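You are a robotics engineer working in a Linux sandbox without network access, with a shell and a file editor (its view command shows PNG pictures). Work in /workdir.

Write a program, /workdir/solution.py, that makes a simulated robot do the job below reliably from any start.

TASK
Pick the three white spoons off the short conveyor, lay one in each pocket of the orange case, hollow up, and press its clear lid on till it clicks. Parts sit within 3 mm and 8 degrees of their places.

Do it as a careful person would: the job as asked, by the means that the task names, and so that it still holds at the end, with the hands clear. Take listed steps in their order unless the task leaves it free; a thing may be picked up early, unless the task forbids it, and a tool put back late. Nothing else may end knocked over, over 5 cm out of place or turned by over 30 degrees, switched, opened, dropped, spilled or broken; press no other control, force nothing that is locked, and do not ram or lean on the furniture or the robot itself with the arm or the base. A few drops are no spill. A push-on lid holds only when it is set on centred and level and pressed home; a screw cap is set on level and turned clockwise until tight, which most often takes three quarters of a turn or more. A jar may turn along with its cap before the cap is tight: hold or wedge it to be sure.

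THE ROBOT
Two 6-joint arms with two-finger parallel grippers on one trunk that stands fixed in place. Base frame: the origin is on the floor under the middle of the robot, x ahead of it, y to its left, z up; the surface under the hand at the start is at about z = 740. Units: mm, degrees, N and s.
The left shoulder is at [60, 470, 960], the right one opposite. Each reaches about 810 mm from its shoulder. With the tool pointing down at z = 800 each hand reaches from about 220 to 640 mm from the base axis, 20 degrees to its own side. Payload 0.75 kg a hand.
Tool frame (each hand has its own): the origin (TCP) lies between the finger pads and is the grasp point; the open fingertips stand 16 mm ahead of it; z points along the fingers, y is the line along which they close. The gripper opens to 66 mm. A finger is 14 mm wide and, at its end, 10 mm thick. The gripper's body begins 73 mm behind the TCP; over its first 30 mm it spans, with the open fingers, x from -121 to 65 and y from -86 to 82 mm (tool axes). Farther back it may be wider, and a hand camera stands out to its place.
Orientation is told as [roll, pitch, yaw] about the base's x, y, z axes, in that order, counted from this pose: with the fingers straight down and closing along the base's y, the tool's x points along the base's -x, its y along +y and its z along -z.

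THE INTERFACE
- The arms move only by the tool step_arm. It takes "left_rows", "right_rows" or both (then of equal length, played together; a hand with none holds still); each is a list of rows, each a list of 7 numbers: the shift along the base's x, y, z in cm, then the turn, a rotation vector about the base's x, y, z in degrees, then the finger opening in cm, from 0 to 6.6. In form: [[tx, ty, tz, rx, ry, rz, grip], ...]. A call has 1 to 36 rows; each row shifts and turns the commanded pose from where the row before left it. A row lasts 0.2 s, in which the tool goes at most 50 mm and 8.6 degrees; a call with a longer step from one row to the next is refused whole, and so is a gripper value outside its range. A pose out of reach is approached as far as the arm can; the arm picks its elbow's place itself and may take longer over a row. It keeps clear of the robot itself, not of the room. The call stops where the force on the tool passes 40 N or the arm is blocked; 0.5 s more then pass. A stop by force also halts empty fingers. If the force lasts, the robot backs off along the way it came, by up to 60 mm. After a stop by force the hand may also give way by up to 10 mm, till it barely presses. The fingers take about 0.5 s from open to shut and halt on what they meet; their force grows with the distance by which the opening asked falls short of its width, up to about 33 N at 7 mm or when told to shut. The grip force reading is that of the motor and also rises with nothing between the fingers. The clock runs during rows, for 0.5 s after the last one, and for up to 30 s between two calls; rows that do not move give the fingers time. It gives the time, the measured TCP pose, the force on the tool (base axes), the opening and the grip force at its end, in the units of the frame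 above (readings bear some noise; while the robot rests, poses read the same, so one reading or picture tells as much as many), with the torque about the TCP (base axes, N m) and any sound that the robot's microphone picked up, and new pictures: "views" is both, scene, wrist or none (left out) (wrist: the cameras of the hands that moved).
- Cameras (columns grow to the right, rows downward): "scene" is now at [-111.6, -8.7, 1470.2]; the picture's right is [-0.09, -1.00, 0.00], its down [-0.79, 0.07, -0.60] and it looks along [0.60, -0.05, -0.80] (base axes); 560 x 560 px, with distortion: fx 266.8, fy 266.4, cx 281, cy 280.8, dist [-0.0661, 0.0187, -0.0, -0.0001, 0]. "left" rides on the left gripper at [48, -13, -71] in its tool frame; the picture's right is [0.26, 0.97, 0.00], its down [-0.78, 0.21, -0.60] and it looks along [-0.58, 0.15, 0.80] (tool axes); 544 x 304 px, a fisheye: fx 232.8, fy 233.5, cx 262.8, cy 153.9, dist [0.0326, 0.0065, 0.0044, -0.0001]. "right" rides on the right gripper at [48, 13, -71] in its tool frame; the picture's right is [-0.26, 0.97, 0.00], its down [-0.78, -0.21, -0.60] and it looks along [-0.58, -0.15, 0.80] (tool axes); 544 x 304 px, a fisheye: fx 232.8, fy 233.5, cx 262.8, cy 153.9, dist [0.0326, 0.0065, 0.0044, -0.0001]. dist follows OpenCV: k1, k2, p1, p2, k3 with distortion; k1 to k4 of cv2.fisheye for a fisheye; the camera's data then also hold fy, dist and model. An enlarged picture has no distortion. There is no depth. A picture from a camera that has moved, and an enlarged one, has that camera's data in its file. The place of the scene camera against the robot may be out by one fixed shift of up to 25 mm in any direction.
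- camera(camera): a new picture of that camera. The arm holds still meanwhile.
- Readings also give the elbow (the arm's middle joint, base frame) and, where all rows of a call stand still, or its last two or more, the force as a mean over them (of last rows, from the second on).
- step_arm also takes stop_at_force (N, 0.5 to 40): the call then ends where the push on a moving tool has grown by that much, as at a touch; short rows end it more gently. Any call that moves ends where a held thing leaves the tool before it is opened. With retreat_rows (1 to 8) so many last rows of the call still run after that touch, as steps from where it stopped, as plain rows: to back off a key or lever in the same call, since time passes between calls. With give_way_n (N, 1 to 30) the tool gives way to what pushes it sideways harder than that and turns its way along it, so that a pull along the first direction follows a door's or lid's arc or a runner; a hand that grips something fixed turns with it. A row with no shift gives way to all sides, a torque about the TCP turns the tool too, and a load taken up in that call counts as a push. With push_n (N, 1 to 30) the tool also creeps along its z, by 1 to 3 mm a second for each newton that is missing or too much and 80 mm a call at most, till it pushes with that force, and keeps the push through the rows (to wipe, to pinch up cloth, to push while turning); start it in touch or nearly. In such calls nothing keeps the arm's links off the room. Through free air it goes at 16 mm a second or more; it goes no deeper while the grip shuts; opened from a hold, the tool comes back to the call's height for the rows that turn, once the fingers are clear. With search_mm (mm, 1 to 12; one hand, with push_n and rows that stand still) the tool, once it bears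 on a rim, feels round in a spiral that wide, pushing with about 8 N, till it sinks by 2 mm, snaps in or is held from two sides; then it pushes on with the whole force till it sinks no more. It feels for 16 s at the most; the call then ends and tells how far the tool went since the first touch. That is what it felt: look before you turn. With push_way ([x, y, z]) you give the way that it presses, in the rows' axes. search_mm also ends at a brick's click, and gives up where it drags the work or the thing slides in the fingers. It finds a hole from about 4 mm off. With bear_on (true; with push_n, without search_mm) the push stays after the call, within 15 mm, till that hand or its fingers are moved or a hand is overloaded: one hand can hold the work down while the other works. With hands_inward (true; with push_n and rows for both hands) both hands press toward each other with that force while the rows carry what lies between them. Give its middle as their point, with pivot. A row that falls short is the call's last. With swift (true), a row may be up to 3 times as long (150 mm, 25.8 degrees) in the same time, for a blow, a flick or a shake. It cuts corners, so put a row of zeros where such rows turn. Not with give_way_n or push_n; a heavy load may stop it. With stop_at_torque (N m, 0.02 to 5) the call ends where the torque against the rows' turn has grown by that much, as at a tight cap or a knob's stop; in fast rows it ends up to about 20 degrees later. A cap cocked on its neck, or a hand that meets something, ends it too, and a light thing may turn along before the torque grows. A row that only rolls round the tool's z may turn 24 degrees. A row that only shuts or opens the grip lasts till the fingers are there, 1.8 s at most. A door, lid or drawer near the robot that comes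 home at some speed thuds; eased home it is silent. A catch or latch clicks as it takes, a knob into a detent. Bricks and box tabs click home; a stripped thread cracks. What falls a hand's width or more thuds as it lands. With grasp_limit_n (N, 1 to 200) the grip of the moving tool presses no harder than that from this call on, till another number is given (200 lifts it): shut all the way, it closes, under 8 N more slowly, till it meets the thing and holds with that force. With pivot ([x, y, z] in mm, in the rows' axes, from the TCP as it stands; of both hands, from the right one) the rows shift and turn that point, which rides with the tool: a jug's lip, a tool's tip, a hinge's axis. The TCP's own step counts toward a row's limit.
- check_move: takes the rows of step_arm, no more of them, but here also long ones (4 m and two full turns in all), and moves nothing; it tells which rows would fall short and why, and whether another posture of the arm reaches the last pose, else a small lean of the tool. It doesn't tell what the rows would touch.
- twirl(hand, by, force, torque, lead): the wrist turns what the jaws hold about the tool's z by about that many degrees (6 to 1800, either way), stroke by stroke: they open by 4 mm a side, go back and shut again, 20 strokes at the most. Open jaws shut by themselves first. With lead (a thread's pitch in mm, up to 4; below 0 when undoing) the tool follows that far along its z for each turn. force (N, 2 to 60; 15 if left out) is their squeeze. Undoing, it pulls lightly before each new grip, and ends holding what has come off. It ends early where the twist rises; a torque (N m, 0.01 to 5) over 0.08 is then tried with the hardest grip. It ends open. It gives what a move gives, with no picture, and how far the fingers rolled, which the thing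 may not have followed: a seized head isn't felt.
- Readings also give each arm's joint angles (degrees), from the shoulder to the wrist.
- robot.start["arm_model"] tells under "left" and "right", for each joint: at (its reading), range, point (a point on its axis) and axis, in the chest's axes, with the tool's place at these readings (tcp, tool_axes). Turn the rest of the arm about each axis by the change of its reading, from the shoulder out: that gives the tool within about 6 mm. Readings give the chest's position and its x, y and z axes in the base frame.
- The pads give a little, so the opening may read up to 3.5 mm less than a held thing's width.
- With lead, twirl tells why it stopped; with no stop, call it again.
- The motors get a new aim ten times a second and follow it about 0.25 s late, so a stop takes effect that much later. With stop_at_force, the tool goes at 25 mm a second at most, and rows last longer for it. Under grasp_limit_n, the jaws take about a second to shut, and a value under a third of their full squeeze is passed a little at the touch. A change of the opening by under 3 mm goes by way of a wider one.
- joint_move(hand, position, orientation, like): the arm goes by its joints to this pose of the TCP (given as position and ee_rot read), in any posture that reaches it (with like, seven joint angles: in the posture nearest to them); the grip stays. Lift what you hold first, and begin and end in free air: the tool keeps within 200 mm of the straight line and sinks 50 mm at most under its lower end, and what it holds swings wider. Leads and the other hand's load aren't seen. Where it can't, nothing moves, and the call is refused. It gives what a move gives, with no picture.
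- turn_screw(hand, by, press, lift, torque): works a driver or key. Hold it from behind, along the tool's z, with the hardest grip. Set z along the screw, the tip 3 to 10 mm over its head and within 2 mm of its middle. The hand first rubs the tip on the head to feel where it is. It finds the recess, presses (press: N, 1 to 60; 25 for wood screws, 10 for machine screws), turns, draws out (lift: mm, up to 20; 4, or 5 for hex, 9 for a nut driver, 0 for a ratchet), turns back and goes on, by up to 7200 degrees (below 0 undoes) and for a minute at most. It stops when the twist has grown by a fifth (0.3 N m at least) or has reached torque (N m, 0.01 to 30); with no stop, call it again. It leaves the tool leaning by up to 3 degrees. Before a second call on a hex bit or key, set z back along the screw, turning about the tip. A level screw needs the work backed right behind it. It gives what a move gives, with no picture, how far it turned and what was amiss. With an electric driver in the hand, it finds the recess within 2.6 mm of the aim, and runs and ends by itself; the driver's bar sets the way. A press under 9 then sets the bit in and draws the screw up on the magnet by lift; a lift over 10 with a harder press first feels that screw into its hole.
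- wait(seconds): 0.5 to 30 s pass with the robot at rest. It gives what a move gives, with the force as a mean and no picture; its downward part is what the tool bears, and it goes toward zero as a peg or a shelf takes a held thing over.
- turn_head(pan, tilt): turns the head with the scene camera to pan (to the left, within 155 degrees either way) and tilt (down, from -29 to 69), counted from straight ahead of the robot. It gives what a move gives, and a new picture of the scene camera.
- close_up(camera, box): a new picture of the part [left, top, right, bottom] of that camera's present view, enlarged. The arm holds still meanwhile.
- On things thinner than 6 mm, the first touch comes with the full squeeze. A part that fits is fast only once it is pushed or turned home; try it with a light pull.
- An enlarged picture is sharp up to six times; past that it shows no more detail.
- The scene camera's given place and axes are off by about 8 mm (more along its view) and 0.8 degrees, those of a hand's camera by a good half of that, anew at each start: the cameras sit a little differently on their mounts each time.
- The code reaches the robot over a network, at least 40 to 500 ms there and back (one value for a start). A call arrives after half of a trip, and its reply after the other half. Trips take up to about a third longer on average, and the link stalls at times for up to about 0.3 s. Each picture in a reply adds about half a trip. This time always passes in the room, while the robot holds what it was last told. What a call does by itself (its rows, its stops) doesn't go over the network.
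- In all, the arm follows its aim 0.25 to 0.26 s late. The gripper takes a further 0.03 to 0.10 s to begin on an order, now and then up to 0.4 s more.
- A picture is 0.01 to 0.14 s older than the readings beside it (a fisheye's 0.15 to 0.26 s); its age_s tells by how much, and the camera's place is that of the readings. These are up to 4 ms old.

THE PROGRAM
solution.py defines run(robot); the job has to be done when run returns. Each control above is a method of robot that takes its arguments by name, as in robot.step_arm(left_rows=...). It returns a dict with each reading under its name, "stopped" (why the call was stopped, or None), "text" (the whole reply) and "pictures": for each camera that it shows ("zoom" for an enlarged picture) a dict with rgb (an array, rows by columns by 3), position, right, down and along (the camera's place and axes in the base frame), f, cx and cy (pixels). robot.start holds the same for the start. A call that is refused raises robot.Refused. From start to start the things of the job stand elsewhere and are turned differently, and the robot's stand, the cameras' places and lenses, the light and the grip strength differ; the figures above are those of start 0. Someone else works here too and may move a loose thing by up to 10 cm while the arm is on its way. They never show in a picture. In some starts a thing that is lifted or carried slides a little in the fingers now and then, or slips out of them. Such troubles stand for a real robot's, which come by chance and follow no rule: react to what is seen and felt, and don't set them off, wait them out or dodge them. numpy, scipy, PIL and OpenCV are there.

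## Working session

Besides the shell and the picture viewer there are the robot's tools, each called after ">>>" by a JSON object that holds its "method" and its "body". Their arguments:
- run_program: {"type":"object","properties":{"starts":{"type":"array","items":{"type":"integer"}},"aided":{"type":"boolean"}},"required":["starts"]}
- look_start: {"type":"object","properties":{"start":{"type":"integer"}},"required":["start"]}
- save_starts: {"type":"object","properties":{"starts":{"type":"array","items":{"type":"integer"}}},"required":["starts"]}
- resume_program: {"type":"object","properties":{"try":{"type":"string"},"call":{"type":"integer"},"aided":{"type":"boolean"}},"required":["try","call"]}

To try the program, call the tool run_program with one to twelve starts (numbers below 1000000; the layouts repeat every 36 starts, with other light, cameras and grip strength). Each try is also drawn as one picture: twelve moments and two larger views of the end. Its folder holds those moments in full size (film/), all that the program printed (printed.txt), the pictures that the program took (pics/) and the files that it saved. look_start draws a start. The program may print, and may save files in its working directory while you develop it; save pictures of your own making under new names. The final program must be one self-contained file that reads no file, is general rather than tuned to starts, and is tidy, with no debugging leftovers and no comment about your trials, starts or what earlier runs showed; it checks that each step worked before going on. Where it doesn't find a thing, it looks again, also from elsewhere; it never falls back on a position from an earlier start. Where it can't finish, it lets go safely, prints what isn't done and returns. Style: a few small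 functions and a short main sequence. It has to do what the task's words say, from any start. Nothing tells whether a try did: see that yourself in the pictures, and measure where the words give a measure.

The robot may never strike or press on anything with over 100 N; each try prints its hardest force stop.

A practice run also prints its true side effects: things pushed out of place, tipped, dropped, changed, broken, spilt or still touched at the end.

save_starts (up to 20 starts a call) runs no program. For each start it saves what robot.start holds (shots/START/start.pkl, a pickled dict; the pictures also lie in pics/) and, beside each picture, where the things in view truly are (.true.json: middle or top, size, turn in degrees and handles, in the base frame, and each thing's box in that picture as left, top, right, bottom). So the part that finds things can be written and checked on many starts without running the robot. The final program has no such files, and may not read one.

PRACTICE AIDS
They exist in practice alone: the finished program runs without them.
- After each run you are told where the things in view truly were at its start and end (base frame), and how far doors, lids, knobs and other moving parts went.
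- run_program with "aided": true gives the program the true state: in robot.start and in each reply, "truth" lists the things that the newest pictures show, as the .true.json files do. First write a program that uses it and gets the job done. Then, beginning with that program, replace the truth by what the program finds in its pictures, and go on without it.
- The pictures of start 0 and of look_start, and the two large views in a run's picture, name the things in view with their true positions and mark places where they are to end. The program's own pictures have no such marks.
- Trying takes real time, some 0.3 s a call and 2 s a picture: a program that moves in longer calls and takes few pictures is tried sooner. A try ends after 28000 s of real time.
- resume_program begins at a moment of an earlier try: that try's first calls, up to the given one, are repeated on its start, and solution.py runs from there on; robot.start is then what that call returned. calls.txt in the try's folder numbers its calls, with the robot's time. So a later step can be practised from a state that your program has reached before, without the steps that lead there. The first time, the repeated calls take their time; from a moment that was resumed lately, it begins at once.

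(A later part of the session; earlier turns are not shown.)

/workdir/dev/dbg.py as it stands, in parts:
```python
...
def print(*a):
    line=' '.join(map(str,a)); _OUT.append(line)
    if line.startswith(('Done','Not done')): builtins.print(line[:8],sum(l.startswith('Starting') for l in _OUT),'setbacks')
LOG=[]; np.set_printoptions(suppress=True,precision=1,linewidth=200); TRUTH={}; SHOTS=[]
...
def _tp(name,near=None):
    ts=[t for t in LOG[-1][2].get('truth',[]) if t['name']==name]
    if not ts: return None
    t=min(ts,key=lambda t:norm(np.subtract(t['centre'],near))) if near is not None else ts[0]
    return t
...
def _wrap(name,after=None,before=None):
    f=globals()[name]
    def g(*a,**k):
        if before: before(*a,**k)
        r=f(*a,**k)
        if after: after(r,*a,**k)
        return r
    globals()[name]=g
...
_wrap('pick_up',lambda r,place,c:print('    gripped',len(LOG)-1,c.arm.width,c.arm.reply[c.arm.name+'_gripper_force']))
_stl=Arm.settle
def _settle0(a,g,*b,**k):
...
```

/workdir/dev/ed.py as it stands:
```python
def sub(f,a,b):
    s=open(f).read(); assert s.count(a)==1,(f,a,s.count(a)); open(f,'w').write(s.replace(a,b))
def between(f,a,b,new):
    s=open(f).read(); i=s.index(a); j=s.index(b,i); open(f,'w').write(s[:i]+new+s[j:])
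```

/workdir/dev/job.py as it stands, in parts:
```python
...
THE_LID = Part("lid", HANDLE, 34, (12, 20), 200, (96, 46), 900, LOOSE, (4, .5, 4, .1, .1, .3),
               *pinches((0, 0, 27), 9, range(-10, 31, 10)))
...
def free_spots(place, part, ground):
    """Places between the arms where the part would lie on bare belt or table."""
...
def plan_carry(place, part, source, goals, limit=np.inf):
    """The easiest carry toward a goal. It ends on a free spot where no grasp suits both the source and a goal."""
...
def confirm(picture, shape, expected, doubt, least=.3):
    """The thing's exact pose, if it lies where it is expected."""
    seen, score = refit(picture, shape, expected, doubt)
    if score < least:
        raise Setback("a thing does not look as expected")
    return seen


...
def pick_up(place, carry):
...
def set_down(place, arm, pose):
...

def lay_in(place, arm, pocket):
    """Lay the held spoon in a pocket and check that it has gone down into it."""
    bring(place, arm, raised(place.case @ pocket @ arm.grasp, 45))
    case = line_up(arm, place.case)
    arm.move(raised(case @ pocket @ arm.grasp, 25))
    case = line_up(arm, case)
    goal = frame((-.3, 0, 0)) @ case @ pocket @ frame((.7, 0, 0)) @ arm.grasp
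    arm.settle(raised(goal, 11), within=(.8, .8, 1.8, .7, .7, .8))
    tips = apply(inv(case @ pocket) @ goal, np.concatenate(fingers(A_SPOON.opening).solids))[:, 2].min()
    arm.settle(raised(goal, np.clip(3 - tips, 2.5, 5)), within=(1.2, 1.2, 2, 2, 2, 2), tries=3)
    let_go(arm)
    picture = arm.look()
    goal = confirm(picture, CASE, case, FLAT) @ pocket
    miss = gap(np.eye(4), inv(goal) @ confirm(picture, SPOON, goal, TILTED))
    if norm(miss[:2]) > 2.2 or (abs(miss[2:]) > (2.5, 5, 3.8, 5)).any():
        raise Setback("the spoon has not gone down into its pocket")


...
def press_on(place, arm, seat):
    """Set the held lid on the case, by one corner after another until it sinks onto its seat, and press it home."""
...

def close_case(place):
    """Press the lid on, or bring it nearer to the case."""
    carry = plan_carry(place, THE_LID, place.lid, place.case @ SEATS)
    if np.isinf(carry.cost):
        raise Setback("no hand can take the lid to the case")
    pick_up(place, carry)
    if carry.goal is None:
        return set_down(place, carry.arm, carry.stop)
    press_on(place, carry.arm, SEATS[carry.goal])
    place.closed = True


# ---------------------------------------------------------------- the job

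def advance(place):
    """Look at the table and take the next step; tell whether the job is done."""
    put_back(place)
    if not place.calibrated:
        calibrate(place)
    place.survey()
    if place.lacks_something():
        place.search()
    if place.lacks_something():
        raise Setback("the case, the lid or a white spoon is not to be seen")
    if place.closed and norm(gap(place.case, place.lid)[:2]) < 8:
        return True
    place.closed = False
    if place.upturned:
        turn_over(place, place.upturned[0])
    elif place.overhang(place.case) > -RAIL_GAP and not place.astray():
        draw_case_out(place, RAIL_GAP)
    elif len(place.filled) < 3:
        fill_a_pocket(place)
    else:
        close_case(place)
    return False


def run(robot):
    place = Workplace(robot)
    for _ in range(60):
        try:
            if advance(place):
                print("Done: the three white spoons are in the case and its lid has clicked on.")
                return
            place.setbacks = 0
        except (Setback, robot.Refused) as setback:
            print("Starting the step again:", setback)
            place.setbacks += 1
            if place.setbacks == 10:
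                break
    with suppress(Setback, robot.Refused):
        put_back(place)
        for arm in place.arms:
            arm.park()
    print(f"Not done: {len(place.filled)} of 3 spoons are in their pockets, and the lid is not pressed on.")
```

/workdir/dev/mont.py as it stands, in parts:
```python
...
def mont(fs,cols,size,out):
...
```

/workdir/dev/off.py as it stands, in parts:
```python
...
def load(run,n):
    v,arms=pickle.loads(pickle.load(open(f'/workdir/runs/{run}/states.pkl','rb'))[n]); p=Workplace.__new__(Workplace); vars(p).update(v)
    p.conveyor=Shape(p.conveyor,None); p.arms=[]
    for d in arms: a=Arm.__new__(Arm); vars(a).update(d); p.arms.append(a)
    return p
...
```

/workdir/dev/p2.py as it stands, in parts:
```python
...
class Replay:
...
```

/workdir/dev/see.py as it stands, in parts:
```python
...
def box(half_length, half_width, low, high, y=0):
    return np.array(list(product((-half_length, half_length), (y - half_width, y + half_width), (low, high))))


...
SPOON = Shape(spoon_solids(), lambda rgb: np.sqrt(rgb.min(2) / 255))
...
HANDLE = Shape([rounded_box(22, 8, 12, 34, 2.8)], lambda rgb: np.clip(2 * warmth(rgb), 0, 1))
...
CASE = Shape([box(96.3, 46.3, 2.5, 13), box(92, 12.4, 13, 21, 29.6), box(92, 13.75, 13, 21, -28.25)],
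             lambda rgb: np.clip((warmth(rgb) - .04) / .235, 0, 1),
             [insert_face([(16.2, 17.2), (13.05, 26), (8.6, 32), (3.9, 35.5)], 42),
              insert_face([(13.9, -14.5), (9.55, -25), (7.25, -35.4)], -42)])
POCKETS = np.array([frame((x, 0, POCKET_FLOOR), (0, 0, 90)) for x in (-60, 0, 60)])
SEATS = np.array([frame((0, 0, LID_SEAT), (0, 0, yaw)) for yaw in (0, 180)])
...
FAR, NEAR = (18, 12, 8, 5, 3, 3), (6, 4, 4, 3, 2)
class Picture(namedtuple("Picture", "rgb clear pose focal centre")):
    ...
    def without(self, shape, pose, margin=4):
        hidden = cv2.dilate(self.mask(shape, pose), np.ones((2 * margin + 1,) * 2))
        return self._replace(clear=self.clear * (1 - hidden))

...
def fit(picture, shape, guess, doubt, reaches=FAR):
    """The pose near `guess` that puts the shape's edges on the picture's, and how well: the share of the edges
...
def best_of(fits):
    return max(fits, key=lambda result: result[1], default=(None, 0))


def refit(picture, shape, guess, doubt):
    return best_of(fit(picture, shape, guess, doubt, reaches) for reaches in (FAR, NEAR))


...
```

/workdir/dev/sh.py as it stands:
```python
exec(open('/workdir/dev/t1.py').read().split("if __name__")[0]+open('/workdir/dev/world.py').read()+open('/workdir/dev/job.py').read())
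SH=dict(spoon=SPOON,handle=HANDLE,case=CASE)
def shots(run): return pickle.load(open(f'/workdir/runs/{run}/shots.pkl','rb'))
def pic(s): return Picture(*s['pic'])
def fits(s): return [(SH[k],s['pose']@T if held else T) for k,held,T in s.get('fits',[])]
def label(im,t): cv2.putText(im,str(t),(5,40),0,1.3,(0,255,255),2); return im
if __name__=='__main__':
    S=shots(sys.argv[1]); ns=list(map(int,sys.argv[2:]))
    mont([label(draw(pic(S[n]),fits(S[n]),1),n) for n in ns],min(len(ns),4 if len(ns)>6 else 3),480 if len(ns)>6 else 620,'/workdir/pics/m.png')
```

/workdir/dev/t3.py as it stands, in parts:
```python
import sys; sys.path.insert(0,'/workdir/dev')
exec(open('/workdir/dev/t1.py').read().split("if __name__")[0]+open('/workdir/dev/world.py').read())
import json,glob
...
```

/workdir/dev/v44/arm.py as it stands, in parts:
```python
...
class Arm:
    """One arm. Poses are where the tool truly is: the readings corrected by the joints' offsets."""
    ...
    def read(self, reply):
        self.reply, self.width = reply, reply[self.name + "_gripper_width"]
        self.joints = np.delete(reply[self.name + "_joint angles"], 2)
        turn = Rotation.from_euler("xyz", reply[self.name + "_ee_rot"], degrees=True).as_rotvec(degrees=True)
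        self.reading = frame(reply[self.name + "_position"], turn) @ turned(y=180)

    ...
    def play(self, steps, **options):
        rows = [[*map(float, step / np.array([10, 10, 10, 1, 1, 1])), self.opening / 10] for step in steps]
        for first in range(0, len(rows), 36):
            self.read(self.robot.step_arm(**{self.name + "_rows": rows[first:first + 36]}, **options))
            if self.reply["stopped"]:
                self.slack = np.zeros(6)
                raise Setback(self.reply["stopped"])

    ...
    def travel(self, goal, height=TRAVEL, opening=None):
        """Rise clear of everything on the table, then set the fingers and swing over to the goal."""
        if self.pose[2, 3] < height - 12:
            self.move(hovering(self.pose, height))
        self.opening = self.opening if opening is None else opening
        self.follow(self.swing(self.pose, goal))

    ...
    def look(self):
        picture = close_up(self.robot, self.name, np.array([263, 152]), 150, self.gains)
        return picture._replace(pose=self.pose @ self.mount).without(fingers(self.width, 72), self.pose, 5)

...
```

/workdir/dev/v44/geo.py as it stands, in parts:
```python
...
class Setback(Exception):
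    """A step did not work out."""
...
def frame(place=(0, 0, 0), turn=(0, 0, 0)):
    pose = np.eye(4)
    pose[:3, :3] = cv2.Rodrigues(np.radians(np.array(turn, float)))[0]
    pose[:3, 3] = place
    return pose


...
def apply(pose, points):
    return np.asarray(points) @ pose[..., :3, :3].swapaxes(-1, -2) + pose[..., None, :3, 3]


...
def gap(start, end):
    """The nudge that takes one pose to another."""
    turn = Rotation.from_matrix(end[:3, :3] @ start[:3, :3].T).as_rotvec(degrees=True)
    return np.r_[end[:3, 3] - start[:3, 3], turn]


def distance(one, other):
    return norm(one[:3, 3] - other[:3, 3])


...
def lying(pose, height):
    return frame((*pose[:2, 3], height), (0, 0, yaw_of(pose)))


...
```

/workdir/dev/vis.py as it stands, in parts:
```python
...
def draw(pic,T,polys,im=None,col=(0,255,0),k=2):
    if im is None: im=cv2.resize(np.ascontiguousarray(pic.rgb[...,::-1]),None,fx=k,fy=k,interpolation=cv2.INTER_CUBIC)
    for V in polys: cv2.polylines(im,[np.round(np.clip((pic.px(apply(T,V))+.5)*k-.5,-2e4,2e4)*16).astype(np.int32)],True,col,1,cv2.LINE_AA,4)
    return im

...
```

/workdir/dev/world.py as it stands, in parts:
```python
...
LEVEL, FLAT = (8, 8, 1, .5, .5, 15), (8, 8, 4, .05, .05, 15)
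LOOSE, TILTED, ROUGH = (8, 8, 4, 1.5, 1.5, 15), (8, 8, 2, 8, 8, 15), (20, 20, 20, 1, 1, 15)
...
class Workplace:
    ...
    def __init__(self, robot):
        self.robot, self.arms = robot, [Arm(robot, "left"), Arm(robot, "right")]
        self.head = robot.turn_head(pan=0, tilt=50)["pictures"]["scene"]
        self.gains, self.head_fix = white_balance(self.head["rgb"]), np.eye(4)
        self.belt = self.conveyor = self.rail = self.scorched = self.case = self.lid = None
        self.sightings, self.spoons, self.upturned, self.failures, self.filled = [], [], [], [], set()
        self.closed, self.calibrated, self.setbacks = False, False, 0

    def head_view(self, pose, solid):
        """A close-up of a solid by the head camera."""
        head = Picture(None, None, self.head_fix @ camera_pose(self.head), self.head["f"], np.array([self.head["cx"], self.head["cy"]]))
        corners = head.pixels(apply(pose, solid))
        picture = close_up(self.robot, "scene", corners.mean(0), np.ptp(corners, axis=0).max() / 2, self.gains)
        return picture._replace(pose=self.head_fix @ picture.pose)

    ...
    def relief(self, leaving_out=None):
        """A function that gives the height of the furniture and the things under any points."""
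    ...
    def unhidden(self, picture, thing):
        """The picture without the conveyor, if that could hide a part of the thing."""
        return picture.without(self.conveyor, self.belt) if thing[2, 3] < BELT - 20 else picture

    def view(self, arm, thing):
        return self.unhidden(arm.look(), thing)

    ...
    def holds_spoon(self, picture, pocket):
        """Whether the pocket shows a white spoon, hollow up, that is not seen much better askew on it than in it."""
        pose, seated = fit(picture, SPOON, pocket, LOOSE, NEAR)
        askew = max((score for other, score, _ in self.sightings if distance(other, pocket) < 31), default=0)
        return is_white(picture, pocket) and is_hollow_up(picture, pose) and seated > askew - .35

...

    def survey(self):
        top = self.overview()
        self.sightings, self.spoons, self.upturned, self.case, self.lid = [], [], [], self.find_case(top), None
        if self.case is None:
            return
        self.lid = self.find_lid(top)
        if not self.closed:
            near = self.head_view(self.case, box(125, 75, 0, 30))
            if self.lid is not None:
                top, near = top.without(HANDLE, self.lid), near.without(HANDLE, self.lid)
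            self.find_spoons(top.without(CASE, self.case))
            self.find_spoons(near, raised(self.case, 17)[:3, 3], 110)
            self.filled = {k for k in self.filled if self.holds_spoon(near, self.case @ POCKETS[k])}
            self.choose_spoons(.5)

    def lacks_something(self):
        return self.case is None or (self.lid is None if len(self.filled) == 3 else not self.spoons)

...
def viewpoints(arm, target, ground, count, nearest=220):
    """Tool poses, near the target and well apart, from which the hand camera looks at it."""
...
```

```bash
cd /workdir && sed -n 1,30p dev/p2.py && cat > dev/s1.py <<'EOF'
exec(open('/workdir/dev/p2.py').read().split("out=[]")[0])
import glob
out=[]
for a in sys.argv[1:]:
  for d in sorted(glob.glob(f'/workdir/runs/{a}*/states.pkl')):
    run_=d.split('/')[-2]; L=pickle.load(open(f'/workdir/runs/{run_}/log.pkl','rb')); last=None
    if L[1][0]!='turn_head': continue
    for n in pickle.load(open(d,'rb')):
        p=load(run_,n)
        if p.case is None or p.closed or L[n][0]!='close_up': continue
        p.robot=R=Replay(L); p.head=L[1][2]['pictures']['scene']; R.i=n-1
        try: near=p.head_view(p.case, box(125, 75, 0, 30))
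        except AssertionError: continue
        tr={(t['name'],*t['centre']):t for x in L[n-2:n+1] for t in x[2].get('truth',[]) if t['name'] in('long spoon','spoon case')}
        cs=[t for t in tr.values() if t['name']=='spoon case']
        if not cs: continue
        c=frame(cs[0]['centre'],(0,0,cs[0]['yaw']))
        if p.lid is not None: near=near.without(HANDLE,p.lid)
        case,sc=fit(p.unhidden(near,p.case),CASE,p.case,LEVEL,NEAR)
        for k in range(3):
            ts=[t for t in tr.values() if t['name']=='long spoon' and norm((c@POCKETS[k])[:2,3]-t['centre'][:2])<8]
            if not ts: continue
            t=ts[0]; tm=gap(np.eye(4),inv(c@POCKETS[k])@frame(t['centre'],(0,0,t['yaw'])))
            g=case@POCKETS[k]
            pose,s=fit(near,SPOON,g,(8,8,.5,3,3,15),NEAR); m=gap(np.eye(4),inv(g)@pose)
            out.append((run_,n,k,k in p.filled,*tm[[0,1,5]],t['centre'][2],t['tilt'],*m,s,sc))
pickle.dump(out,open(f'/tmp/s1_{sys.argv[1]}.pkl','wb'))
EOF
export OMP_NUM_THREADS=1; (timeout 500 python3 dev/s1.py 056 041 > /tmp/a.txt 2>&1 &  timeout 500 python3 dev/s1.py 044 037 031 > /tmp/b.txt 2>&1; wait); tail -3 /tmp/a.txt /tmp/b.txt
python3 - <<'EOF'
import pickle,glob,numpy as np
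np.set_printoptions(suppress=True,precision=2,linewidth=200)
o=[r for f in glob.glob('/tmp/s1_*.pkl') for r in pickle.load(open(f,'rb'))]
A=np.array([r[3:] for r in o],float); print(len(A))
good=(A[:,0]==1)&(A[:,5]<=1)
e=A[:,[6,7,11]]-A[:,[1,2,3]]
print('err mean',e[good].mean(0),'sd',e[good].std(0),'p99',np.percentile(abs(e[good]),99,axis=0))
print('truth mean',A[good][:,1:4].mean(0),A[good][:,1:4].std(0))
print('meas',A[good][:,6:12].mean(0),A[good][:,6:12].std(0),np.percentile(abs(A[good][:,6:12]),99,axis=0), np.percentile(A[good][:,12],[1,5,50]))
for r,a in zip(o,A):
    if a[0] and (np.hypot(a[1],a[2])>2.4 or a[5]>1 or np.hypot(a[6],a[7])>2.2 or abs(a[11])>4): print(r[:3],a[1:6],a[6:12],a[12:])
EOF
```

```text
exec(open('/workdir/dev/sh.py').read().split("if __name__=='__main__':\n    S=")[0]); exec(open('/workdir/dev/st.py').read())
class Replay:
    def __init__(s,L): s.L=L; s.i=0; s.start=L[0][2]
    def __getattr__(s,k):
        def g(**kw):
            s.i+=1; assert s.L[s.i][0]==k,(s.i,k,s.L[s.i][0]); return s.L[s.i][2]
        return g
Arm.park=lambda a:None
out=[]
for run_,n in (('025_start57',89),('025_start69',170),('025_start39',104),('025_start42',106)):
    p=load(run_,n); L=pickle.load(open(f'/workdir/runs/{run_}/log.pkl','rb')); p.robot=R=Replay(L); p.head=L[1][2]['pictures']['scene']; R.i=n-2; top=p.overview()
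    print(run_,p.belt[:3,3],p.conveyor.solids[1][:,1].min(),[(t['centre'],t['yaw'],t['tilt']) for t in L[n][2]['truth'] if 'scorch' in t['name'] or t['name']=='long spoon' and t['centre'][2]>800])
    im=draw(top,[(Shape([s[s[:,2]>0] for s in p.conveyor.solids],None),p.belt)]+[(SPOON,T) for T in p.spoons],3)
    c=(top.pixels([p.belt[:3,3]+(0,260,70)])[0]*3).astype(int); out.append(np.ascontiguousarray(im[max(c[1]-360,0):c[1]+360,c[0]-300:c[0]+300]))
mont(out,4,600,'/workdir/pics/m.png')
639
err mean [-0.06 -0.06  0.43] sd [0.63 1.01 0.71] p99 [1.58 2.52 2.15]
truth mean [ 0.43  0.21 -0.01] [0.98 0.84 0.8 ]
meas [ 0.37  0.15 -0.01 -0.07  0.22  0.42] [0.92 1.29 0.02 0.34 0.88 0.81] [3.05 3.51 0.06 0.74 1.68 2.28] [0.56 0.63 0.72]
('044_start105', 155, 2) [  0.77   0.87  -1.   758.     0.  ] [ 1.15  2.31  0.    0.09  0.59 -0.82] [0.73 0.49]
('044_start105', 180, 2) [  0.77   0.87  -1.   758.     0.  ] [ 1.14  2.47  0.    0.11  0.63 -0.81] [0.73 0.48]
('044_start105', 200, 2) [  0.77   0.87  -1.   758.     0.  ] [ 1.13  2.45  0.    0.11  0.62 -0.83] [0.73 0.47]
('044_start98', 360, 0) [  1.95   0.04   0.   758.     0.  ] [ 1.57 -2.35 -0.01  0.48 -0.93 -0.03] [0.79 0.47]
('044_start98', 382, 0) [  1.95   0.04   0.   758.     0.  ] [ 1.59 -2.42 -0.01  0.47 -0.95 -0.05] [0.79 0.45]
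('044_start98', 414, 0) [  1.95   0.04   0.   758.     0.  ] [ 1.54 -2.31 -0.01  0.45 -0.9  -0.01] [0.73 0.46]
('044_start98', 430, 0) [  1.95   0.04   0.   758.     0.  ] [ 1.53 -2.33 -0.01  0.44 -0.89 -0.01] [0.73 0.46]
('044_start98', 443, 0) [  1.95   0.04   0.   758.     0.  ] [ 1.55 -2.32 -0.01  0.45 -0.9  -0.03] [0.73 0.46]
('044_start98', 456, 0) [  1.95   0.04   0.   758.     0.  ] [ 1.55 -2.32 -0.01  0.45 -0.92 -0.01] [0.73 0.46]
('044_start98', 469, 0) [  1.95   0.04   0.   758.     0.  ] [ 1.55 -2.32 -0.01  0.45 -0.9  -0.03] [0.73 0.46]
('044_start98', 482, 0) [  1.95   0.04   0.   758.     0.  ] [ 1.54 -2.31 -0.01  0.45 -0.91 -0.01] [0.73 0.46]
('044_start98', 495, 0) [  1.95   0.04   0.   758.     0.  ] [ 1.55 -2.3  -0.01  0.45 -0.92 -0.01] [0.73 0.46]
('044_start98', 511, 0) [  1.95   0.04   0.   758.     0.  ] [ 1.55 -2.34 -0.01  0.44 -0.93 -0.01] [0.73 0.46]
('044_start98', 527, 0) [  1.95   0.04   0.   758.     0.  ] [ 1.54 -2.34 -0.01  0.46 -0.89 -0.01] [0.73 0.45]
('044_start98', 540, 0) [  1.95   0.04   0.   758.     0.  ] [ 1.54 -2.3  -0.01  0.45 -0.92 -0.01] [0.73 0.46]
('037_start57', 98, 0) [ -0.06  -0.97   1.   758.     0.  ] [-0.21 -3.51  0.   -0.35  0.98  0.79] [0.71 0.39]
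('037_start57', 119, 0) [ -0.06  -0.97   1.   758.     0.  ] [-0.2  -3.49  0.   -0.37  0.91  0.82] [0.71 0.37]
('037_start57', 134, 0) [ -0.06  -0.97   1.   758.     0.  ] [-0.21 -3.49  0.   -0.37  0.99  0.81] [0.71 0.36]
('037_start57', 161, 2) [  1.06   1.     1.   758.     0.  ] [ 0.82  2.18 -0.   -0.17  1.46  0.95] [0.73 0.14]
('037_start61', 172, 0) [  1.91  -0.82   0.   758.     0.  ] [ 2.04 -1.91 -0.02  0.73 -1.71  0.63] [0.71 0.5 ]
('031_start83', 125, 2) [ -0.2   0.7   0.  758.    0. ] [-0.    3.31 -0.01 -0.22  1.08 -0.11] [0.74 0.49]
('056_start104', 93, 0) [ -0.18  -2.43  -2.   758.     0.  ] [-0.27 -2.91 -0.01 -0.01  0.66 -1.7 ] [0.72 0.57]
('056_start104', 118, 0) [ -0.18  -2.43  -2.   758.     0.  ] [-0.3  -3.19 -0.01 -0.06  0.71 -1.62] [0.72 0.51]
('056_start104', 141, 0) [ -0.18  -2.43  -2.   758.     0.  ] [-0.3  -3.19 -0.01 -0.05  0.72 -1.61] [0.72 0.49]
('056_start104', 158, 0) [ -0.18  -2.43  -2.   758.     0.  ] [-0.31 -3.2  -0.01 -0.06  0.72 -1.61] [0.72 0.48]
('056_start104', 183, 0) [ -0.18  -2.43  -2.   758.     0.  ] [-0.31 -3.21 -0.01 -0.06  0.71 -1.6 ] [0.72 0.48]
('056_start104', 196, 0) [ -0.18  -2.43  -2.   758.     0.  ] [-0.19 -2.2  -0.02  0.    0.68 -1.56] [0.72 0.41]
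('056_start104', 196, 2) [ -0.57   6.84   7.   761.    35.  ] [ 0.33  0.39  0.    0.   -0.02 -5.47] [0.08 0.41]
('056_start50', 121, 0) [  1.35  -0.79   0.   758.     0.  ] [ 1.01 -2.8  -0.01 -0.29  0.54  0.4 ] [0.75 0.4 ]
('056_start50', 170, 0) [  1.58   0.19   0.   758.     0.  ] [ 1.04 -2.85 -0.01 -0.24  0.39  0.22] [0.73 0.4 ]
('056_start50', 189, 0) [  1.58   0.19   0.   758.     0.  ] [ 1.03 -2.84 -0.01 -0.24  0.4   0.23] [0.77 0.41]
('056_start50', 235, 0) [  1.58   0.19   0.   758.     0.  ] [ 1.05 -2.46 -0.01 -0.22  0.44  0.35] [0.75 0.4 ]
('056_start79', 124, 0) [  2.9    3.06   8.   759.     3.  ] [ 3.51  1.65 -0.06  0.84 -0.71  6.43] [0.86 0.44]
('056_start79', 152, 0) [  3.9    3.08   8.   759.     3.  ] [ 3.36  1.38 -0.06  0.64 -0.66  6.25] [0.72 0.45]
('056_start79', 180, 0) [  5.   2.   7. 759.   2.] [ 3.35  2.34 -0.05  0.78 -0.58  5.98] [0.77 0.42]
('056_start79', 205, 0) [  5.   2.   7. 759.   2.] [ 3.35  1.58 -0.05  0.63 -0.56  6.02] [0.77 0.35]
('056_start98', 339, 1) [  0.52  -2.17  -5.   759.    10.  ] [ 0.15 -0.75  0.   -0.33  0.05 -4.26] [0.63 0.43]
('056_start98', 357, 1) [ -1.55  -2.75  -7.   760.    27.  ] [-0.63 -0.3   0.01 -0.11  0.07 -3.39] [0.59 0.37]
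('056_start98', 370, 1) [ -0.57  -2.94  -7.   760.    27.  ] [-0.69 -0.31  0.01 -0.15  0.17 -3.46] [0.56 0.34]
('056_start98', 383, 1) [ -0.76  -3.93  -7.   760.    27.  ] [-0.7  -0.25  0.01 -0.07  0.11 -3.51] [0.57 0.36]
('056_start98', 396, 1) [ -1.51  -2.78  -7.   760.    27.  ] [-0.64 -0.45  0.01 -0.2   0.03 -3.41] [0.56 0.36]
('056_start98', 409, 1) [ -1.51  -2.78  -7.   760.    27.  ] [-0.67 -0.51  0.01 -0.18  0.07 -3.47] [0.54 0.34]
('056_start98', 422, 1) [ -0.69  -3.94  -7.   760.    27.  ] [-0.68 -0.24  0.01 -0.15  0.05 -3.39] [0.58 0.36]
('056_start98', 435, 1) [ -1.51  -2.78  -7.   760.    27.  ] [-0.63 -0.41  0.01 -0.17  0.05 -3.75] [0.59 0.36]
('041_start50', 79, 0) [ -0.82  -1.31  -1.   758.     0.  ] [-0.53 -3.41 -0.01  0.1   0.57 -0.21] [0.71 0.48]
('041_start50', 143, 0) [ -0.82  -1.31  -1.   758.     0.  ] [-0.54 -3.53 -0.    0.11  0.57 -0.23] [0.71 0.49]
('041_start50', 168, 2) [  0.59   0.34   0.   758.     0.  ] [ 0.86  2.86 -0.02  0.18  0.73  0.28] [0.74 0.46]
('041_start50', 187, 2) [  0.59   0.34   0.   758.     0.  ] [ 0.86  2.86 -0.02  0.17  0.73  0.27] [0.74 0.46]
('041_start88', 205, 2) [  2.33   2.36  -0.   758.     0.  ] [ 2.79  3.47  0.06 -0.75  0.73  1.14] [0.84 0.48]
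('041_start88', 221, 2) [  2.33   2.36  -0.   758.     0.  ] [ 2.77  3.46  0.06 -0.75  0.75  1.14] [0.84 0.48]
('041_start88', 246, 2) [  2.33   2.36  -0.   758.     0.  ] [ 2.75  3.47  0.06 -0.73  0.74  1.13] [0.84 0.48]
('041_start88', 272, 2) [  2.33   2.36  -0.   758.     0.  ] [ 2.44  3.51  0.05 -0.72  0.75  0.96] [0.84 0.48]
('041_start88', 289, 2) [  2.33   2.36  -0.   758.     0.  ] [ 2.65  3.48  0.05 -0.73  0.75  1.08] [0.84 0.49]
('041_start88', 305, 2) [  2.33   2.36  -0.   758.     0.  ] [ 2.46  3.52  0.05 -0.73  0.76  0.97] [0.84 0.47]
('041_start88', 321, 2) [  2.33   2.36  -0.   758.     0.  ] [ 2.46  3.52  0.05 -0.72  0.76  0.97] [0.84 0.48]
('041_start88', 338, 2) [  2.33   2.36  -0.   758.     0.  ] [ 2.46  3.47  0.05 -0.74  0.75  1.  ] [0.84 0.49]
('041_start88', 360, 2) [  2.33   2.36  -0.   758.     0.  ] [ 2.46  3.47  0.05 -0.73  0.72  0.98] [0.84 0.48]
('041_start88', 377, 2) [  2.33   2.36  -0.   758.     0.  ] [ 2.72  3.47  0.05 -0.74  0.75  1.11] [0.84 0.48]
('041_start88', 393, 2) [  2.33   2.36  -0.   758.     0.  ] [ 2.75  3.46  0.05 -0.74  0.74  1.13] [0.84 0.48]
('041_start88', 409, 2) [  2.33   2.36  -0.   758.     0.  ] [ 2.73  3.47  0.05 -0.75  0.75  1.12] [0.84 0.47]
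('041_start88', 425, 2) [  2.33   2.36  -0.   758.     0.  ] [ 2.64  3.48  0.05 -0.74  0.76  1.08] [0.84 0.48]
('041_start88', 447, 2) [  2.33   2.36  -0.   758.     0.  ] [ 2.47  3.48  0.05 -0.73  0.76  0.99] [0.84 0.48]
('041_start88', 465, 2) [  2.33   2.36  -0.   758.     0.  ] [ 2.76  3.47  0.05 -0.75  0.74  1.13] [0.84 0.48]
('041_start88', 481, 2) [  2.33   2.36  -0.   758.     0.  ] [ 2.67  3.47  0.05 -0.74  0.76  1.09] [0.84 0.48]
('041_start88', 497, 2) [  2.33   2.36  -0.   758.     0.  ] [ 2.46  3.51  0.05 -0.72  0.76  0.98] [0.84 0.48]
('041_start88', 514, 2) [  2.33   2.36  -0.   758.     0.  ] [ 2.45  3.51  0.05 -0.73  0.75  0.96] [0.84 0.48]
('041_start88', 537, 2) [  2.33   2.36  -0.   758.     0.  ] [ 2.6   3.52  0.05 -0.73  0.76  1.05] [0.84 0.49]
('041_start88', 553, 2) [  2.33   2.36  -0.   758.     0.  ] [ 2.76  3.45  0.06 -0.74  0.74  1.14] [0.84 0.48]
('041_start88', 569, 2) [  2.33   2.36  -0.   758.     0.  ] [ 2.46  3.51  0.05 -0.73  0.77  0.98] [0.84 0.48]
('041_start88', 590, 2) [  3.55   1.86   1.   758.     0.  ] [ 3.05  3.38  0.06 -0.71  1.07  1.28] [0.88 0.49]
('041_start88', 603, 2) [  3.55   1.86   1.   758.     0.  ] [ 3.05  3.38  0.06 -0.7   1.09  1.28] [0.89 0.49]
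('041_start88', 617, 2) [  3.55   1.86   1.   758.     0.  ] [ 3.04  3.37  0.06 -0.71  1.08  1.3 ] [0.88 0.47]
('041_start88', 634, 2) [  3.55   1.86   1.   758.     0.  ] [ 3.04  3.4   0.06 -0.71  1.09  1.3 ] [0.89 0.47]
('041_start88', 652, 2) [  3.55   1.86   1.   758.     0.  ] [ 3.03  3.39  0.06 -0.71  1.09  1.3 ] [0.89 0.47]
('041_start88', 667, 2) [  3.55   1.86   1.   758.     0.  ] [ 3.05  3.38  0.06 -0.7   1.09  1.27] [0.89 0.49]
('041_start88', 685, 2) [  3.55   1.86   1.   758.     0.  ] [ 3.05  3.38  0.06 -0.72  1.07  1.29] [0.88 0.49]
('041_start88', 700, 2) [  3.55   1.86   1.   758.     0.  ] [ 3.05  3.38  0.06 -0.71  1.09  1.29] [0.89 0.47]
('041_start88', 715, 2) [  3.55   1.86   1.   758.     0.  ] [ 3.05  3.39  0.06 -0.7   1.1   1.3 ] [0.89 0.47]
('041_start88', 732, 2) [  3.55   1.86   1.   758.     0.  ] [ 3.05  3.38  0.06 -0.71  1.08  1.3 ] [0.89 0.47]
('041_start88', 755, 2) [  3.55   1.86   1.   758.     0.  ] [ 3.05  3.39  0.06 -0.73  1.08  1.29] [0.89 0.47]
('041_start88', 786, 2) [  3.55   1.86   1.   758.     0.  ] [ 3.04  3.19  0.06 -0.68  1.08  1.25] [0.89 0.4 ]
('041_start88', 815, 2) [  3.55   1.86   1.   758.     0.  ] [ 3.04  3.2   0.06 -0.66  1.08  1.24] [0.89 0.38]
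('041_start91', 91, 2) [  0.66   0.56   1.   758.     0.  ] [ 0.04  2.94 -0.02  0.08  1.14  0.3 ] [0.72 0.49]
('041_start91', 124, 2) [  0.66   0.56   1.   758.     0.  ] [ 0.02  2.92 -0.02  0.1   1.16  0.32] [0.72 0.5 ]tail: option used in invalid context -- 3
```

```bash
cd /workdir && cat > dev/s2.py <<'EOF'
exec(open('/workdir/dev/p2.py').read().split("out=[]")[0])
import glob,re
out=[]; ims=[]
for a in sys.argv[1:]:
  for d in sorted(glob.glob(f'/workdir/runs/{a}*/states.pkl')):
    run_=d.split('/')[-2]; L=pickle.load(open(f'/workdir/runs/{run_}/log.pkl','rb')); S=list(pickle.load(open(d,'rb')))
    if L[1][0]!='turn_head': continue
    T=open(d.replace('states.pkl','dbg.txt')).read().splitlines(); prev=-9
    for i,l in enumerate(T):
        m=re.match(r'\s+(\d+) spoon case \((\S+) (\S+) (\S+) y(\S+)',l)
        if not m: continue
        n=int(m[1]); kind='lid' if 'held case lid' in T[i-1] else 'after' if i+1<len(T) and f' {n} long spoon' in T[i+1] else None
        if not kind: continue
        if kind=='lid': kind+='2' if n-prev==2 else '1'; prev=n
        p=load(run_,max(s for s in S if s<n)); arm=[x for x in p.arms if x.name==L[n][1]['camera']][0]
        arm.robot=R=Replay(L); R.i=n-1; arm.read(next(r for k,_,r in L[n-1::-1] if k=='step_arm')); pic=arm.look()
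        guess=frame([float(m[k]) for k in(2,3,4)],(0,0,float(m[5])))
        if kind!='after': pic=pic.without(HANDLE,arm.pose@inv(THE_LID.grasps[0]) if False else arm.pose@inv(plan_carry.__globals__['THE_LID'].grasps[2]),14)
        case,sc=refit(pic,CASE,guess,FLAT)
        tr=[t for t in L[n][2].get('truth',[]) if t['name'] in('long spoon','spoon case')]
        cs=[t for t in tr if t['name']=='spoon case']
        if not cs: continue
        c=frame(cs[0]['centre'],(0,0,cs[0]['yaw'])); dr=[]
        for k in range(3):
            ts=[t for t in tr if t['name']=='long spoon' and norm((c@POCKETS[k])[:2,3]-t['centre'][:2])<8]
            if not ts: continue
            t=ts[0]; tm=gap(np.eye(4),inv(c@POCKETS[k])@frame(t['centre'],(0,0,t['yaw'])))
            g=case@POCKETS[k]
            pose,s=refit(pic,SPOON,g,TILTED); m_=gap(np.eye(4),inv(g)@pose); dr.append((SPOON,pose))
            own=kind=='after' and distance(g,lying(arm.pose,754))<30
            out.append((run_,n,k,'own' if own else kind,*tm[[0,1,5]],t['centre'][2],t['tilt'],*m_,s,sc))
        if kind!='after' and len(ims)<8 and a=='056': ims.append(draw(pic,dr,1))
pickle.dump(out,open(f'/tmp/s2_{sys.argv[1]}.pkl','wb'))
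if ims: mont(ims,4,480,'/workdir/pics/m.png')
EOF
export OMP_NUM_THREADS=1; (timeout 550 python3 dev/s2.py 056 041 > /tmp/a.txt 2>&1 &  timeout 550 python3 dev/s2.py 044 037 031 > /tmp/b.txt 2>&1; wait); cat /tmp/a.txt /tmp/b.txt | tail -20
cat > dev/s3.py <<'EOF'
import pickle,glob,numpy as np
np.set_printoptions(suppress=True,precision=2,linewidth=200)
O=[r for f in glob.glob('/tmp/s2_*.pkl') for r in pickle.load(open(f,'rb'))]
for kind in('own','after','lid1','lid2'):
    o=[r for r in O if r[3]==kind]; A=np.array([r[4:] for r in o],float); good=(A[:,4]<=1)&(A[:,11]>.3)
    e=A[:,[5,6,10]]-A[:,[0,1,2]]
    print(kind,len(A),good.sum(),'err mean',e[good].mean(0),'sd',e[good].std(0),'p99',np.percentile(abs(e[good]),99,axis=0))
    print('   meas',A[good][:,5:11].mean(0),A[good][:,5:11].std(0),np.percentile(abs(A[good][:,5:11]),99,axis=0), np.percentile(A[:,11],[1,5,25,50]))
EOF
python3 dev/s3.py
```

```text
own 119 115 err mean [ 0.08 -0.05 -0.04] sd [0.56 0.44 0.45] p99 [1.3  0.97 1.01]
   meas [ 0.62 -0.01  0.46  0.1   0.12 -0.01] [0.73 0.83 0.3  1.03 0.56 0.93] [2.29 2.43 1.11 2.18 1.26 3.56] [0.67 0.69 0.77 0.82]
after 117 93 err mean [-0.02  0.03 -0.08] sd [0.58 0.53 1.82] p99 [1.41 1.62 9.58]
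   meas [ 0.52  0.03  0.09  0.12 -0.08 -0.16] [0.7  0.83 0.17 1.41 0.7  1.83] [2.07 2.56 0.58 3.37 2.73 9.2 ] [0.   0.   0.52 0.76]
lid1 111 72 err mean [0.23 0.01 0.01] sd [0.52 0.58 0.61] p99 [1.35 1.35 1.48]
   meas [ 0.79  0.08  0.25  0.1  -0.19 -0.02] [0.75 0.94 0.19 1.57 0.63 0.61] [3.64 2.17 0.72 3.19 1.89 1.67] [0.   0.   0.   0.72]
lid2 111 72 err mean [0.3  0.08 0.17] sd [0.54 0.61 0.68] p99 [1.32 1.36 2.02]
   meas [ 0.9   0.2   0.32  0.03 -0.33  0.11] [0.82 0.92 0.32 1.33 1.02 0.79] [3.66 2.16 1.06 2.97 3.3  1.98] [0.   0.   0.   0.69]
```

View /workdir/pics/m.png

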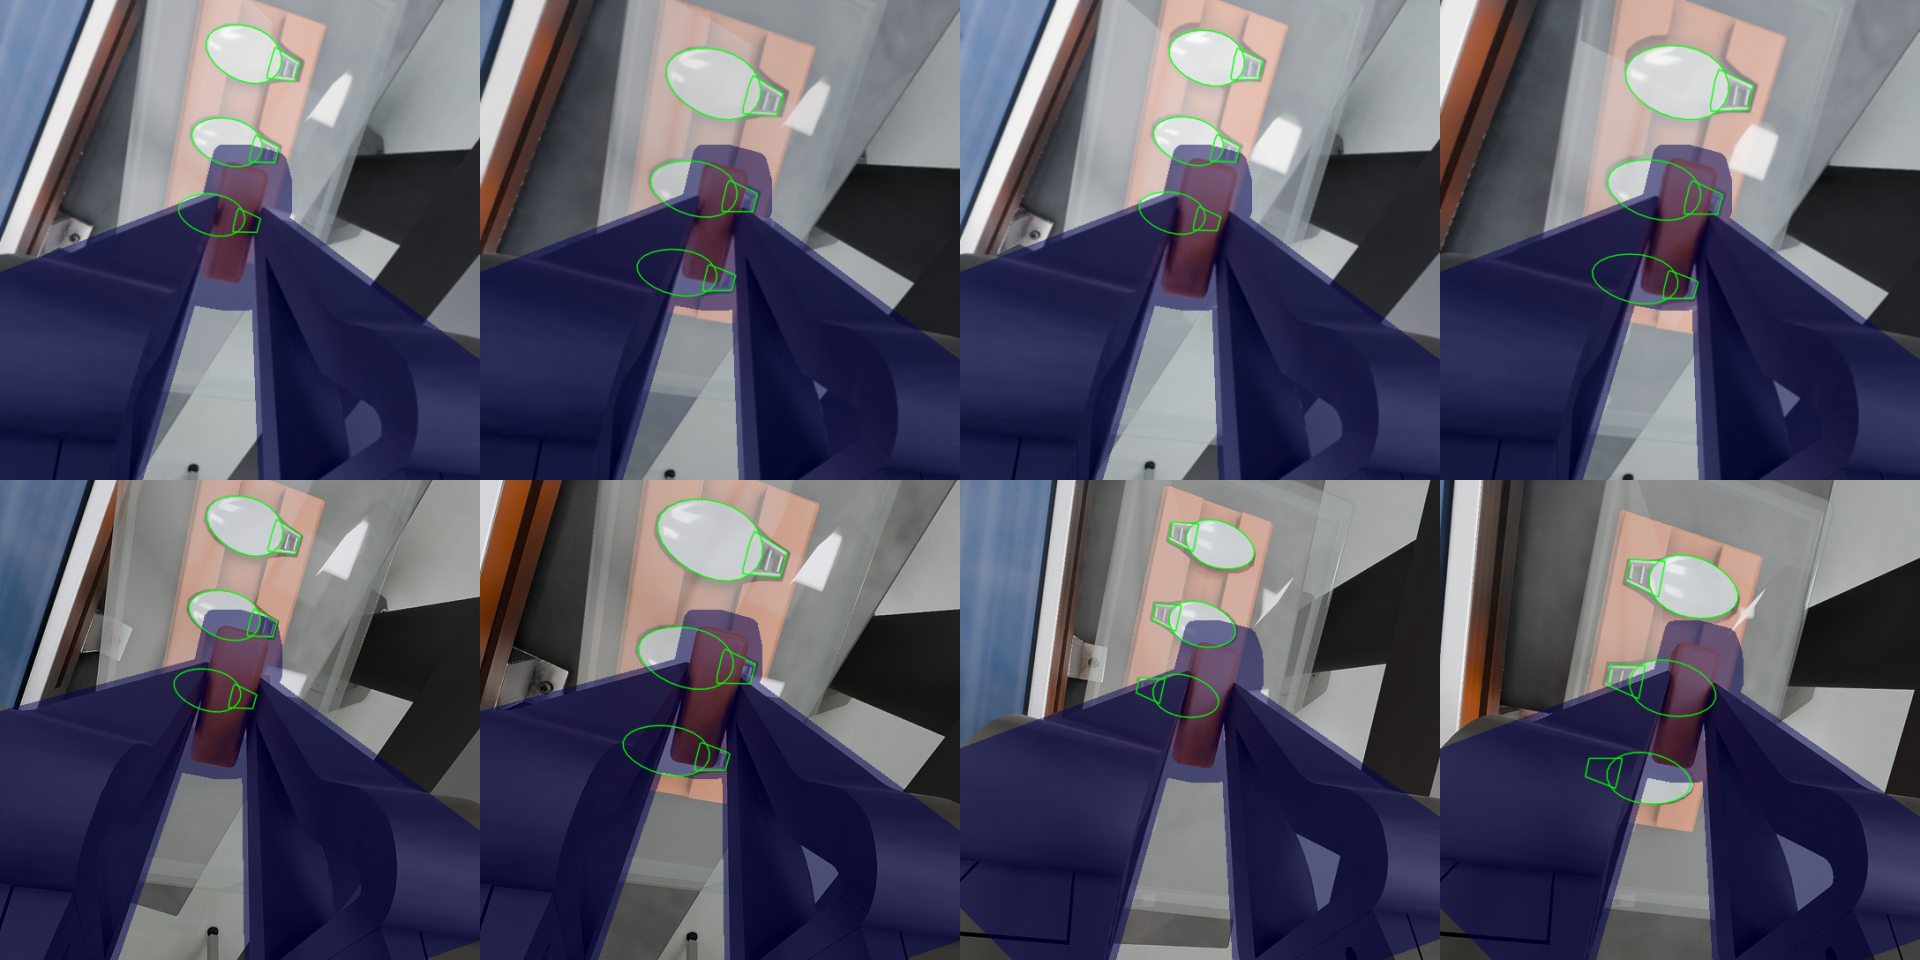

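```bash
cd /workdir && mkdir -p dev/v56 && cp dev/{geo,see,arm,world,job,dbg}.py dev/v56/ && cat dev/ed.py dev/res.py && cd dev && python3 - <<'EOF'
from ed import *
sub('job.py','''def lay_in(place, arm, pocket):''','''def is_seated(picture, pocket, slack=1):
    """Whether a spoon lies down in the pocket, near its middle."""
    pose, score = refit(picture, SPOON, pocket, TILTED)
    miss = gap(np.eye(4), inv(pocket) @ pose) / slack
    return score > .3 and norm(miss[:2]) < 2.2 and (abs(miss[2:]) < (2.5, 5, 3.8, 5)).all()


def check_pockets(place):
    """Look closely at all three spoons, since a falling thing may have pushed one off its place."""
    arm = place.arms[int(place.case[1, 3] < 0)]
    arm.travel(viewpoints(arm, place.case[:3, 3], place.relief(), 1, 180)[0], opening=66)
    picture = place.view(arm, place.case)
    case = confirm(picture, CASE, place.case, FLAT)
    place.filled, place.checked = {k for k in place.filled if is_seated(picture, case @ POCKETS[k], 1.15)}, True


def lay_in(place, arm, pocket):''')
sub('job.py','''    goal = confirm(picture, CASE, case, FLAT) @ pocket
    miss = gap(np.eye(4), inv(goal) @ confirm(picture, SPOON, goal, TILTED))
    if norm(miss[:2]) > 2.2 or (abs(miss[2:]) > (2.5, 5, 3.8, 5)).any():
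''','''    if not is_seated(picture, confirm(picture, CASE, case, FLAT) @ pocket):
''')
between('job.py','def close_case(place):','# ---------------------------------------------------------------- the job','''def move_lid(place):
    """Press the lid on, or bring it nearer to the case; if it lies loose on the case, lay it aside."""
    goals = free_spots(place, THE_LID, place.relief()) if place.covered() else place.case @ SEATS
    carry = plan_carry(place, THE_LID, place.lid, goals)
    if np.isinf(carry.cost):
        raise Setback("no hand can carry the lid")
    pick_up(place, carry)
    if carry.goal is None or place.covered():
        return set_down(place, carry.arm, carry.stop)
    press_on(place, carry.arm, SEATS[carry.goal])
    place.closed = True


''')
sub('job.py','''    if place.upturned:
        turn_over''','''    if place.covered():
        move_lid(place)
    elif place.upturned:
        turn_over''')
sub('job.py','''    else:
        close_case(place)
''','''    elif not place.checked:
        check_pockets(place)
    else:
        move_lid(place)
''')
sub('job.py','''            place.setbacks += 1
''','''            place.setbacks, place.checked = place.setbacks + 1, False
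''')
sub('world.py','self.closed, self.calibrated, self.setbacks = False, False, 0','self.calibrated, self.checked, self.closed, self.setbacks = False, False, False, 0')
sub('world.py','''    def survey(self):''','''    def covered(self):
        """Whether the lid lies on the case, wholly or in part."""
        lid = list(product(range(-95, 96, 10), range(-45, 46, 10), [0]))
        return self.lid is not None and (abs(apply(inv(self.case) @ self.lid, lid)) < (96, 46, 50)).all(1).any()

    def survey(self):''')
sub('world.py','''        if not self.closed:
            near''','''        if not (self.closed or self.covered()):
            near''')
sub('world.py','''        return self.case is None or (self.lid is None if len(self.filled) == 3 else not self.spoons)''','''        return self.case is None or (self.lid is None if len(self.filled) == 3 else not (self.spoons or self.covered()))''')
sub('dbg.py',"_stl=Arm.settle","_wrap('is_seated',lambda r,p,g,*a:(lambda b:print('    seated',len(LOG)-1,r,gap(np.eye(4),inv(g)@b[0]),f'{b[1]:.2f}',round(distance(p.pose,g)),_tseat(g)))(best_of(_fits[-2:])))\ndef _tseat(g):\n    c,s=_tp('spoon case'),_tp('long spoon',g[:3,3])\n    if c and s:\n        C=frame(c['centre'],(0,0,c['yaw'])); return min((gap(np.eye(4),inv(C@P)@frame(s['centre'],(0,0,s['yaw'])))[[0,1,5]] for P in POCKETS),key=lambda e:norm(e[:2])),s['centre'][2],s['tilt']\n_stl=Arm.settle")
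EOF
grep -n "def advance" -B3 -A30 job.py; cd ..; bash dev/build.sh
```

```text
def sub(f,a,b):
    s=open(f).read(); assert s.count(a)==1,(f,a,s.count(a)); open(f,'w').write(s.replace(a,b))
def between(f,a,b,new):
    s=open(f).read(); i=s.index(a); j=s.index(b,i); open(f,'w').write(s[:i]+new+s[j:])
"""res.py RUN N [exp]: solution.py that goes on from survey N of RUN (practice only)"""
import sys,pickle,base64,subprocess,zlib
run_,n=sys.argv[1],int(sys.argv[2]); d=f'/workdir/runs/{run_}'
L=pickle.load(open(d+'/log.pkl','rb')); st=pickle.load(open(d+'/states.pkl','rb'))[n]
head={k:v for k,v in L[1][2]['pictures']['scene'].items() if k!='rgb'}
blob=base64.b64encode(zlib.compress(pickle.dumps((st,head)))).decode()
src=''.join(open(f'/workdir/dev/{k}.py').read() for k in ['geo','see','arm','world','job','dbg']+sys.argv[3:])
src+=f'''
import base64,zlib
def _init(p,robot):
    st,p.head=pickle.loads(zlib.decompress(base64.b64decode("{blob}"))); v,arms=pickle.loads(st)
    vars(p).update(v); p.conveyor=Shape(p.conveyor,None); p.rail=Shape(p.conveyor.solids[:1],None)._replace(solids=[p.conveyor.solids[0]*(6/67,1,1)-(61,0,0)]); p.robot=robot; p.arms=[]; p.sightings=[]; r=robot.wait(seconds=.5)
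    robot.start={{'pictures':{{k:{{'rgb':np.zeros(s)}} for k,s in (('scene',(560,560)),('left',(304,544)),('right',(304,544)))}}}}
    for d in arms: a=Arm.__new__(Arm); vars(a).update(d); a.robot=robot; a.load=None; a.read(r); p.arms.append(a)
Workplace.__init__=_init
'''
open('/workdir/solution.py','w').write(src)
351-
352-# ---------------------------------------------------------------- the job
353-
354:def advance(place):
355-    """Look at the table and take the next step; tell whether the job is done."""
356-    put_back(place)
357-    if not place.calibrated:
358-        calibrate(place)
359-    place.survey()
360-    if place.lacks_something():
361-        place.search()
362-    if place.lacks_something():
363-        raise Setback("the case, the lid or a white spoon is not to be seen")
364-    if place.closed and norm(gap(place.case, place.lid)[:2]) < 8:
365-        return True
366-    place.closed = False
367-    if place.covered():
368-        move_lid(place)
369-    elif place.upturned:
370-        turn_over(place, place.upturned[0])
371-    elif place.overhang(place.case) > -RAIL_GAP and not place.astray():
372-        draw_case_out(place, RAIL_GAP)
373-    elif len(place.filled) < 3:
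374-        fill_a_pocket(place)
375-    elif not place.checked:
376-        check_pockets(place)
377-    else:
378-        move_lid(place)
379-    return False
380-
381-
382-def run(robot):
383-    place = Workplace(robot)
384-    for _ in range(60):
1192 solution.py
```

```bash
cd /workdir/dev && python3 - <<'EOF'
from ed import *
sub('world.py','''        if not (self.closed or self.covered()):
            near''','''        if not self.closed:
            near''')
sub('world.py','else not (self.spoons or self.covered()))','else not self.spoons)')
sub('world.py','if self.holds_spoon(near, self.case @ POCKETS[k])}','if self.covered() or self.holds_spoon(near, self.case @ POCKETS[k])}')
sub('res.py',"vars(p).update(v);","p.checked=False; vars(p).update(v);")
EOF
cd .. && python3 dev/res.py 056_start104 196
```

```text
(no output)
```

>>> {"method": "resume_program", "body": {"try": "056_start104", "call": 196, "aided": true}}

```text
start 104: the program ran to its end; ended at 3064 s after 330 calls; force stops 0; side effects: none; picture: runs/057_start104/film.png
truly, at the start (base frame, mm): spoon case middle [352.0, 167.0, 750.0], turned -73.0 degrees; long spoon middle [501.0, 242.0, 814.0], turned 106.0 degrees; long spoon middle [502.0, 69.0, 814.0], turned 163.0 degrees; long spoon middle [496.0, -15.0, 814.0], turned -81.0 degrees; case lid middle [328.0, -142.0, 757.0], turned -102.0 degrees; long scorched spoon middle [500.0, -150.0, 814.0], turned -160.0 degrees; long scorched spoon middle [505.0, 145.0, 814.0], turned 38.0 degrees
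truly, at the end (base frame, mm): spoon case middle [339.0, 106.0, 750.0], turned -74.0 degrees; long spoon middle [324.0, 165.0, 758.0], turned 16.0 degrees; long spoon middle [339.0, 106.0, 758.0], turned 16.0 degrees; long spoon middle [356.0, 49.0, 758.0], turned 16.0 degrees; case lid middle [485.0, 8.0, 827.0], turned -90.0 degrees; door lever middle [672.0, 712.0, 1021.0], turned to -0.0 degrees (shut 0.0, open 40.0); long scorched spoon middle [500.0, -150.0, 814.0], turned -160.0 degrees; long scorched spoon middle [505.0, 145.0, 814.0], turned 38.0 degrees
truly, parts that move: door lever turns from 0 (shut) to 40 (open) degrees: -0 at the start, -0 to -0 on the way, -0 at the end
Not done 28 setbacks
```

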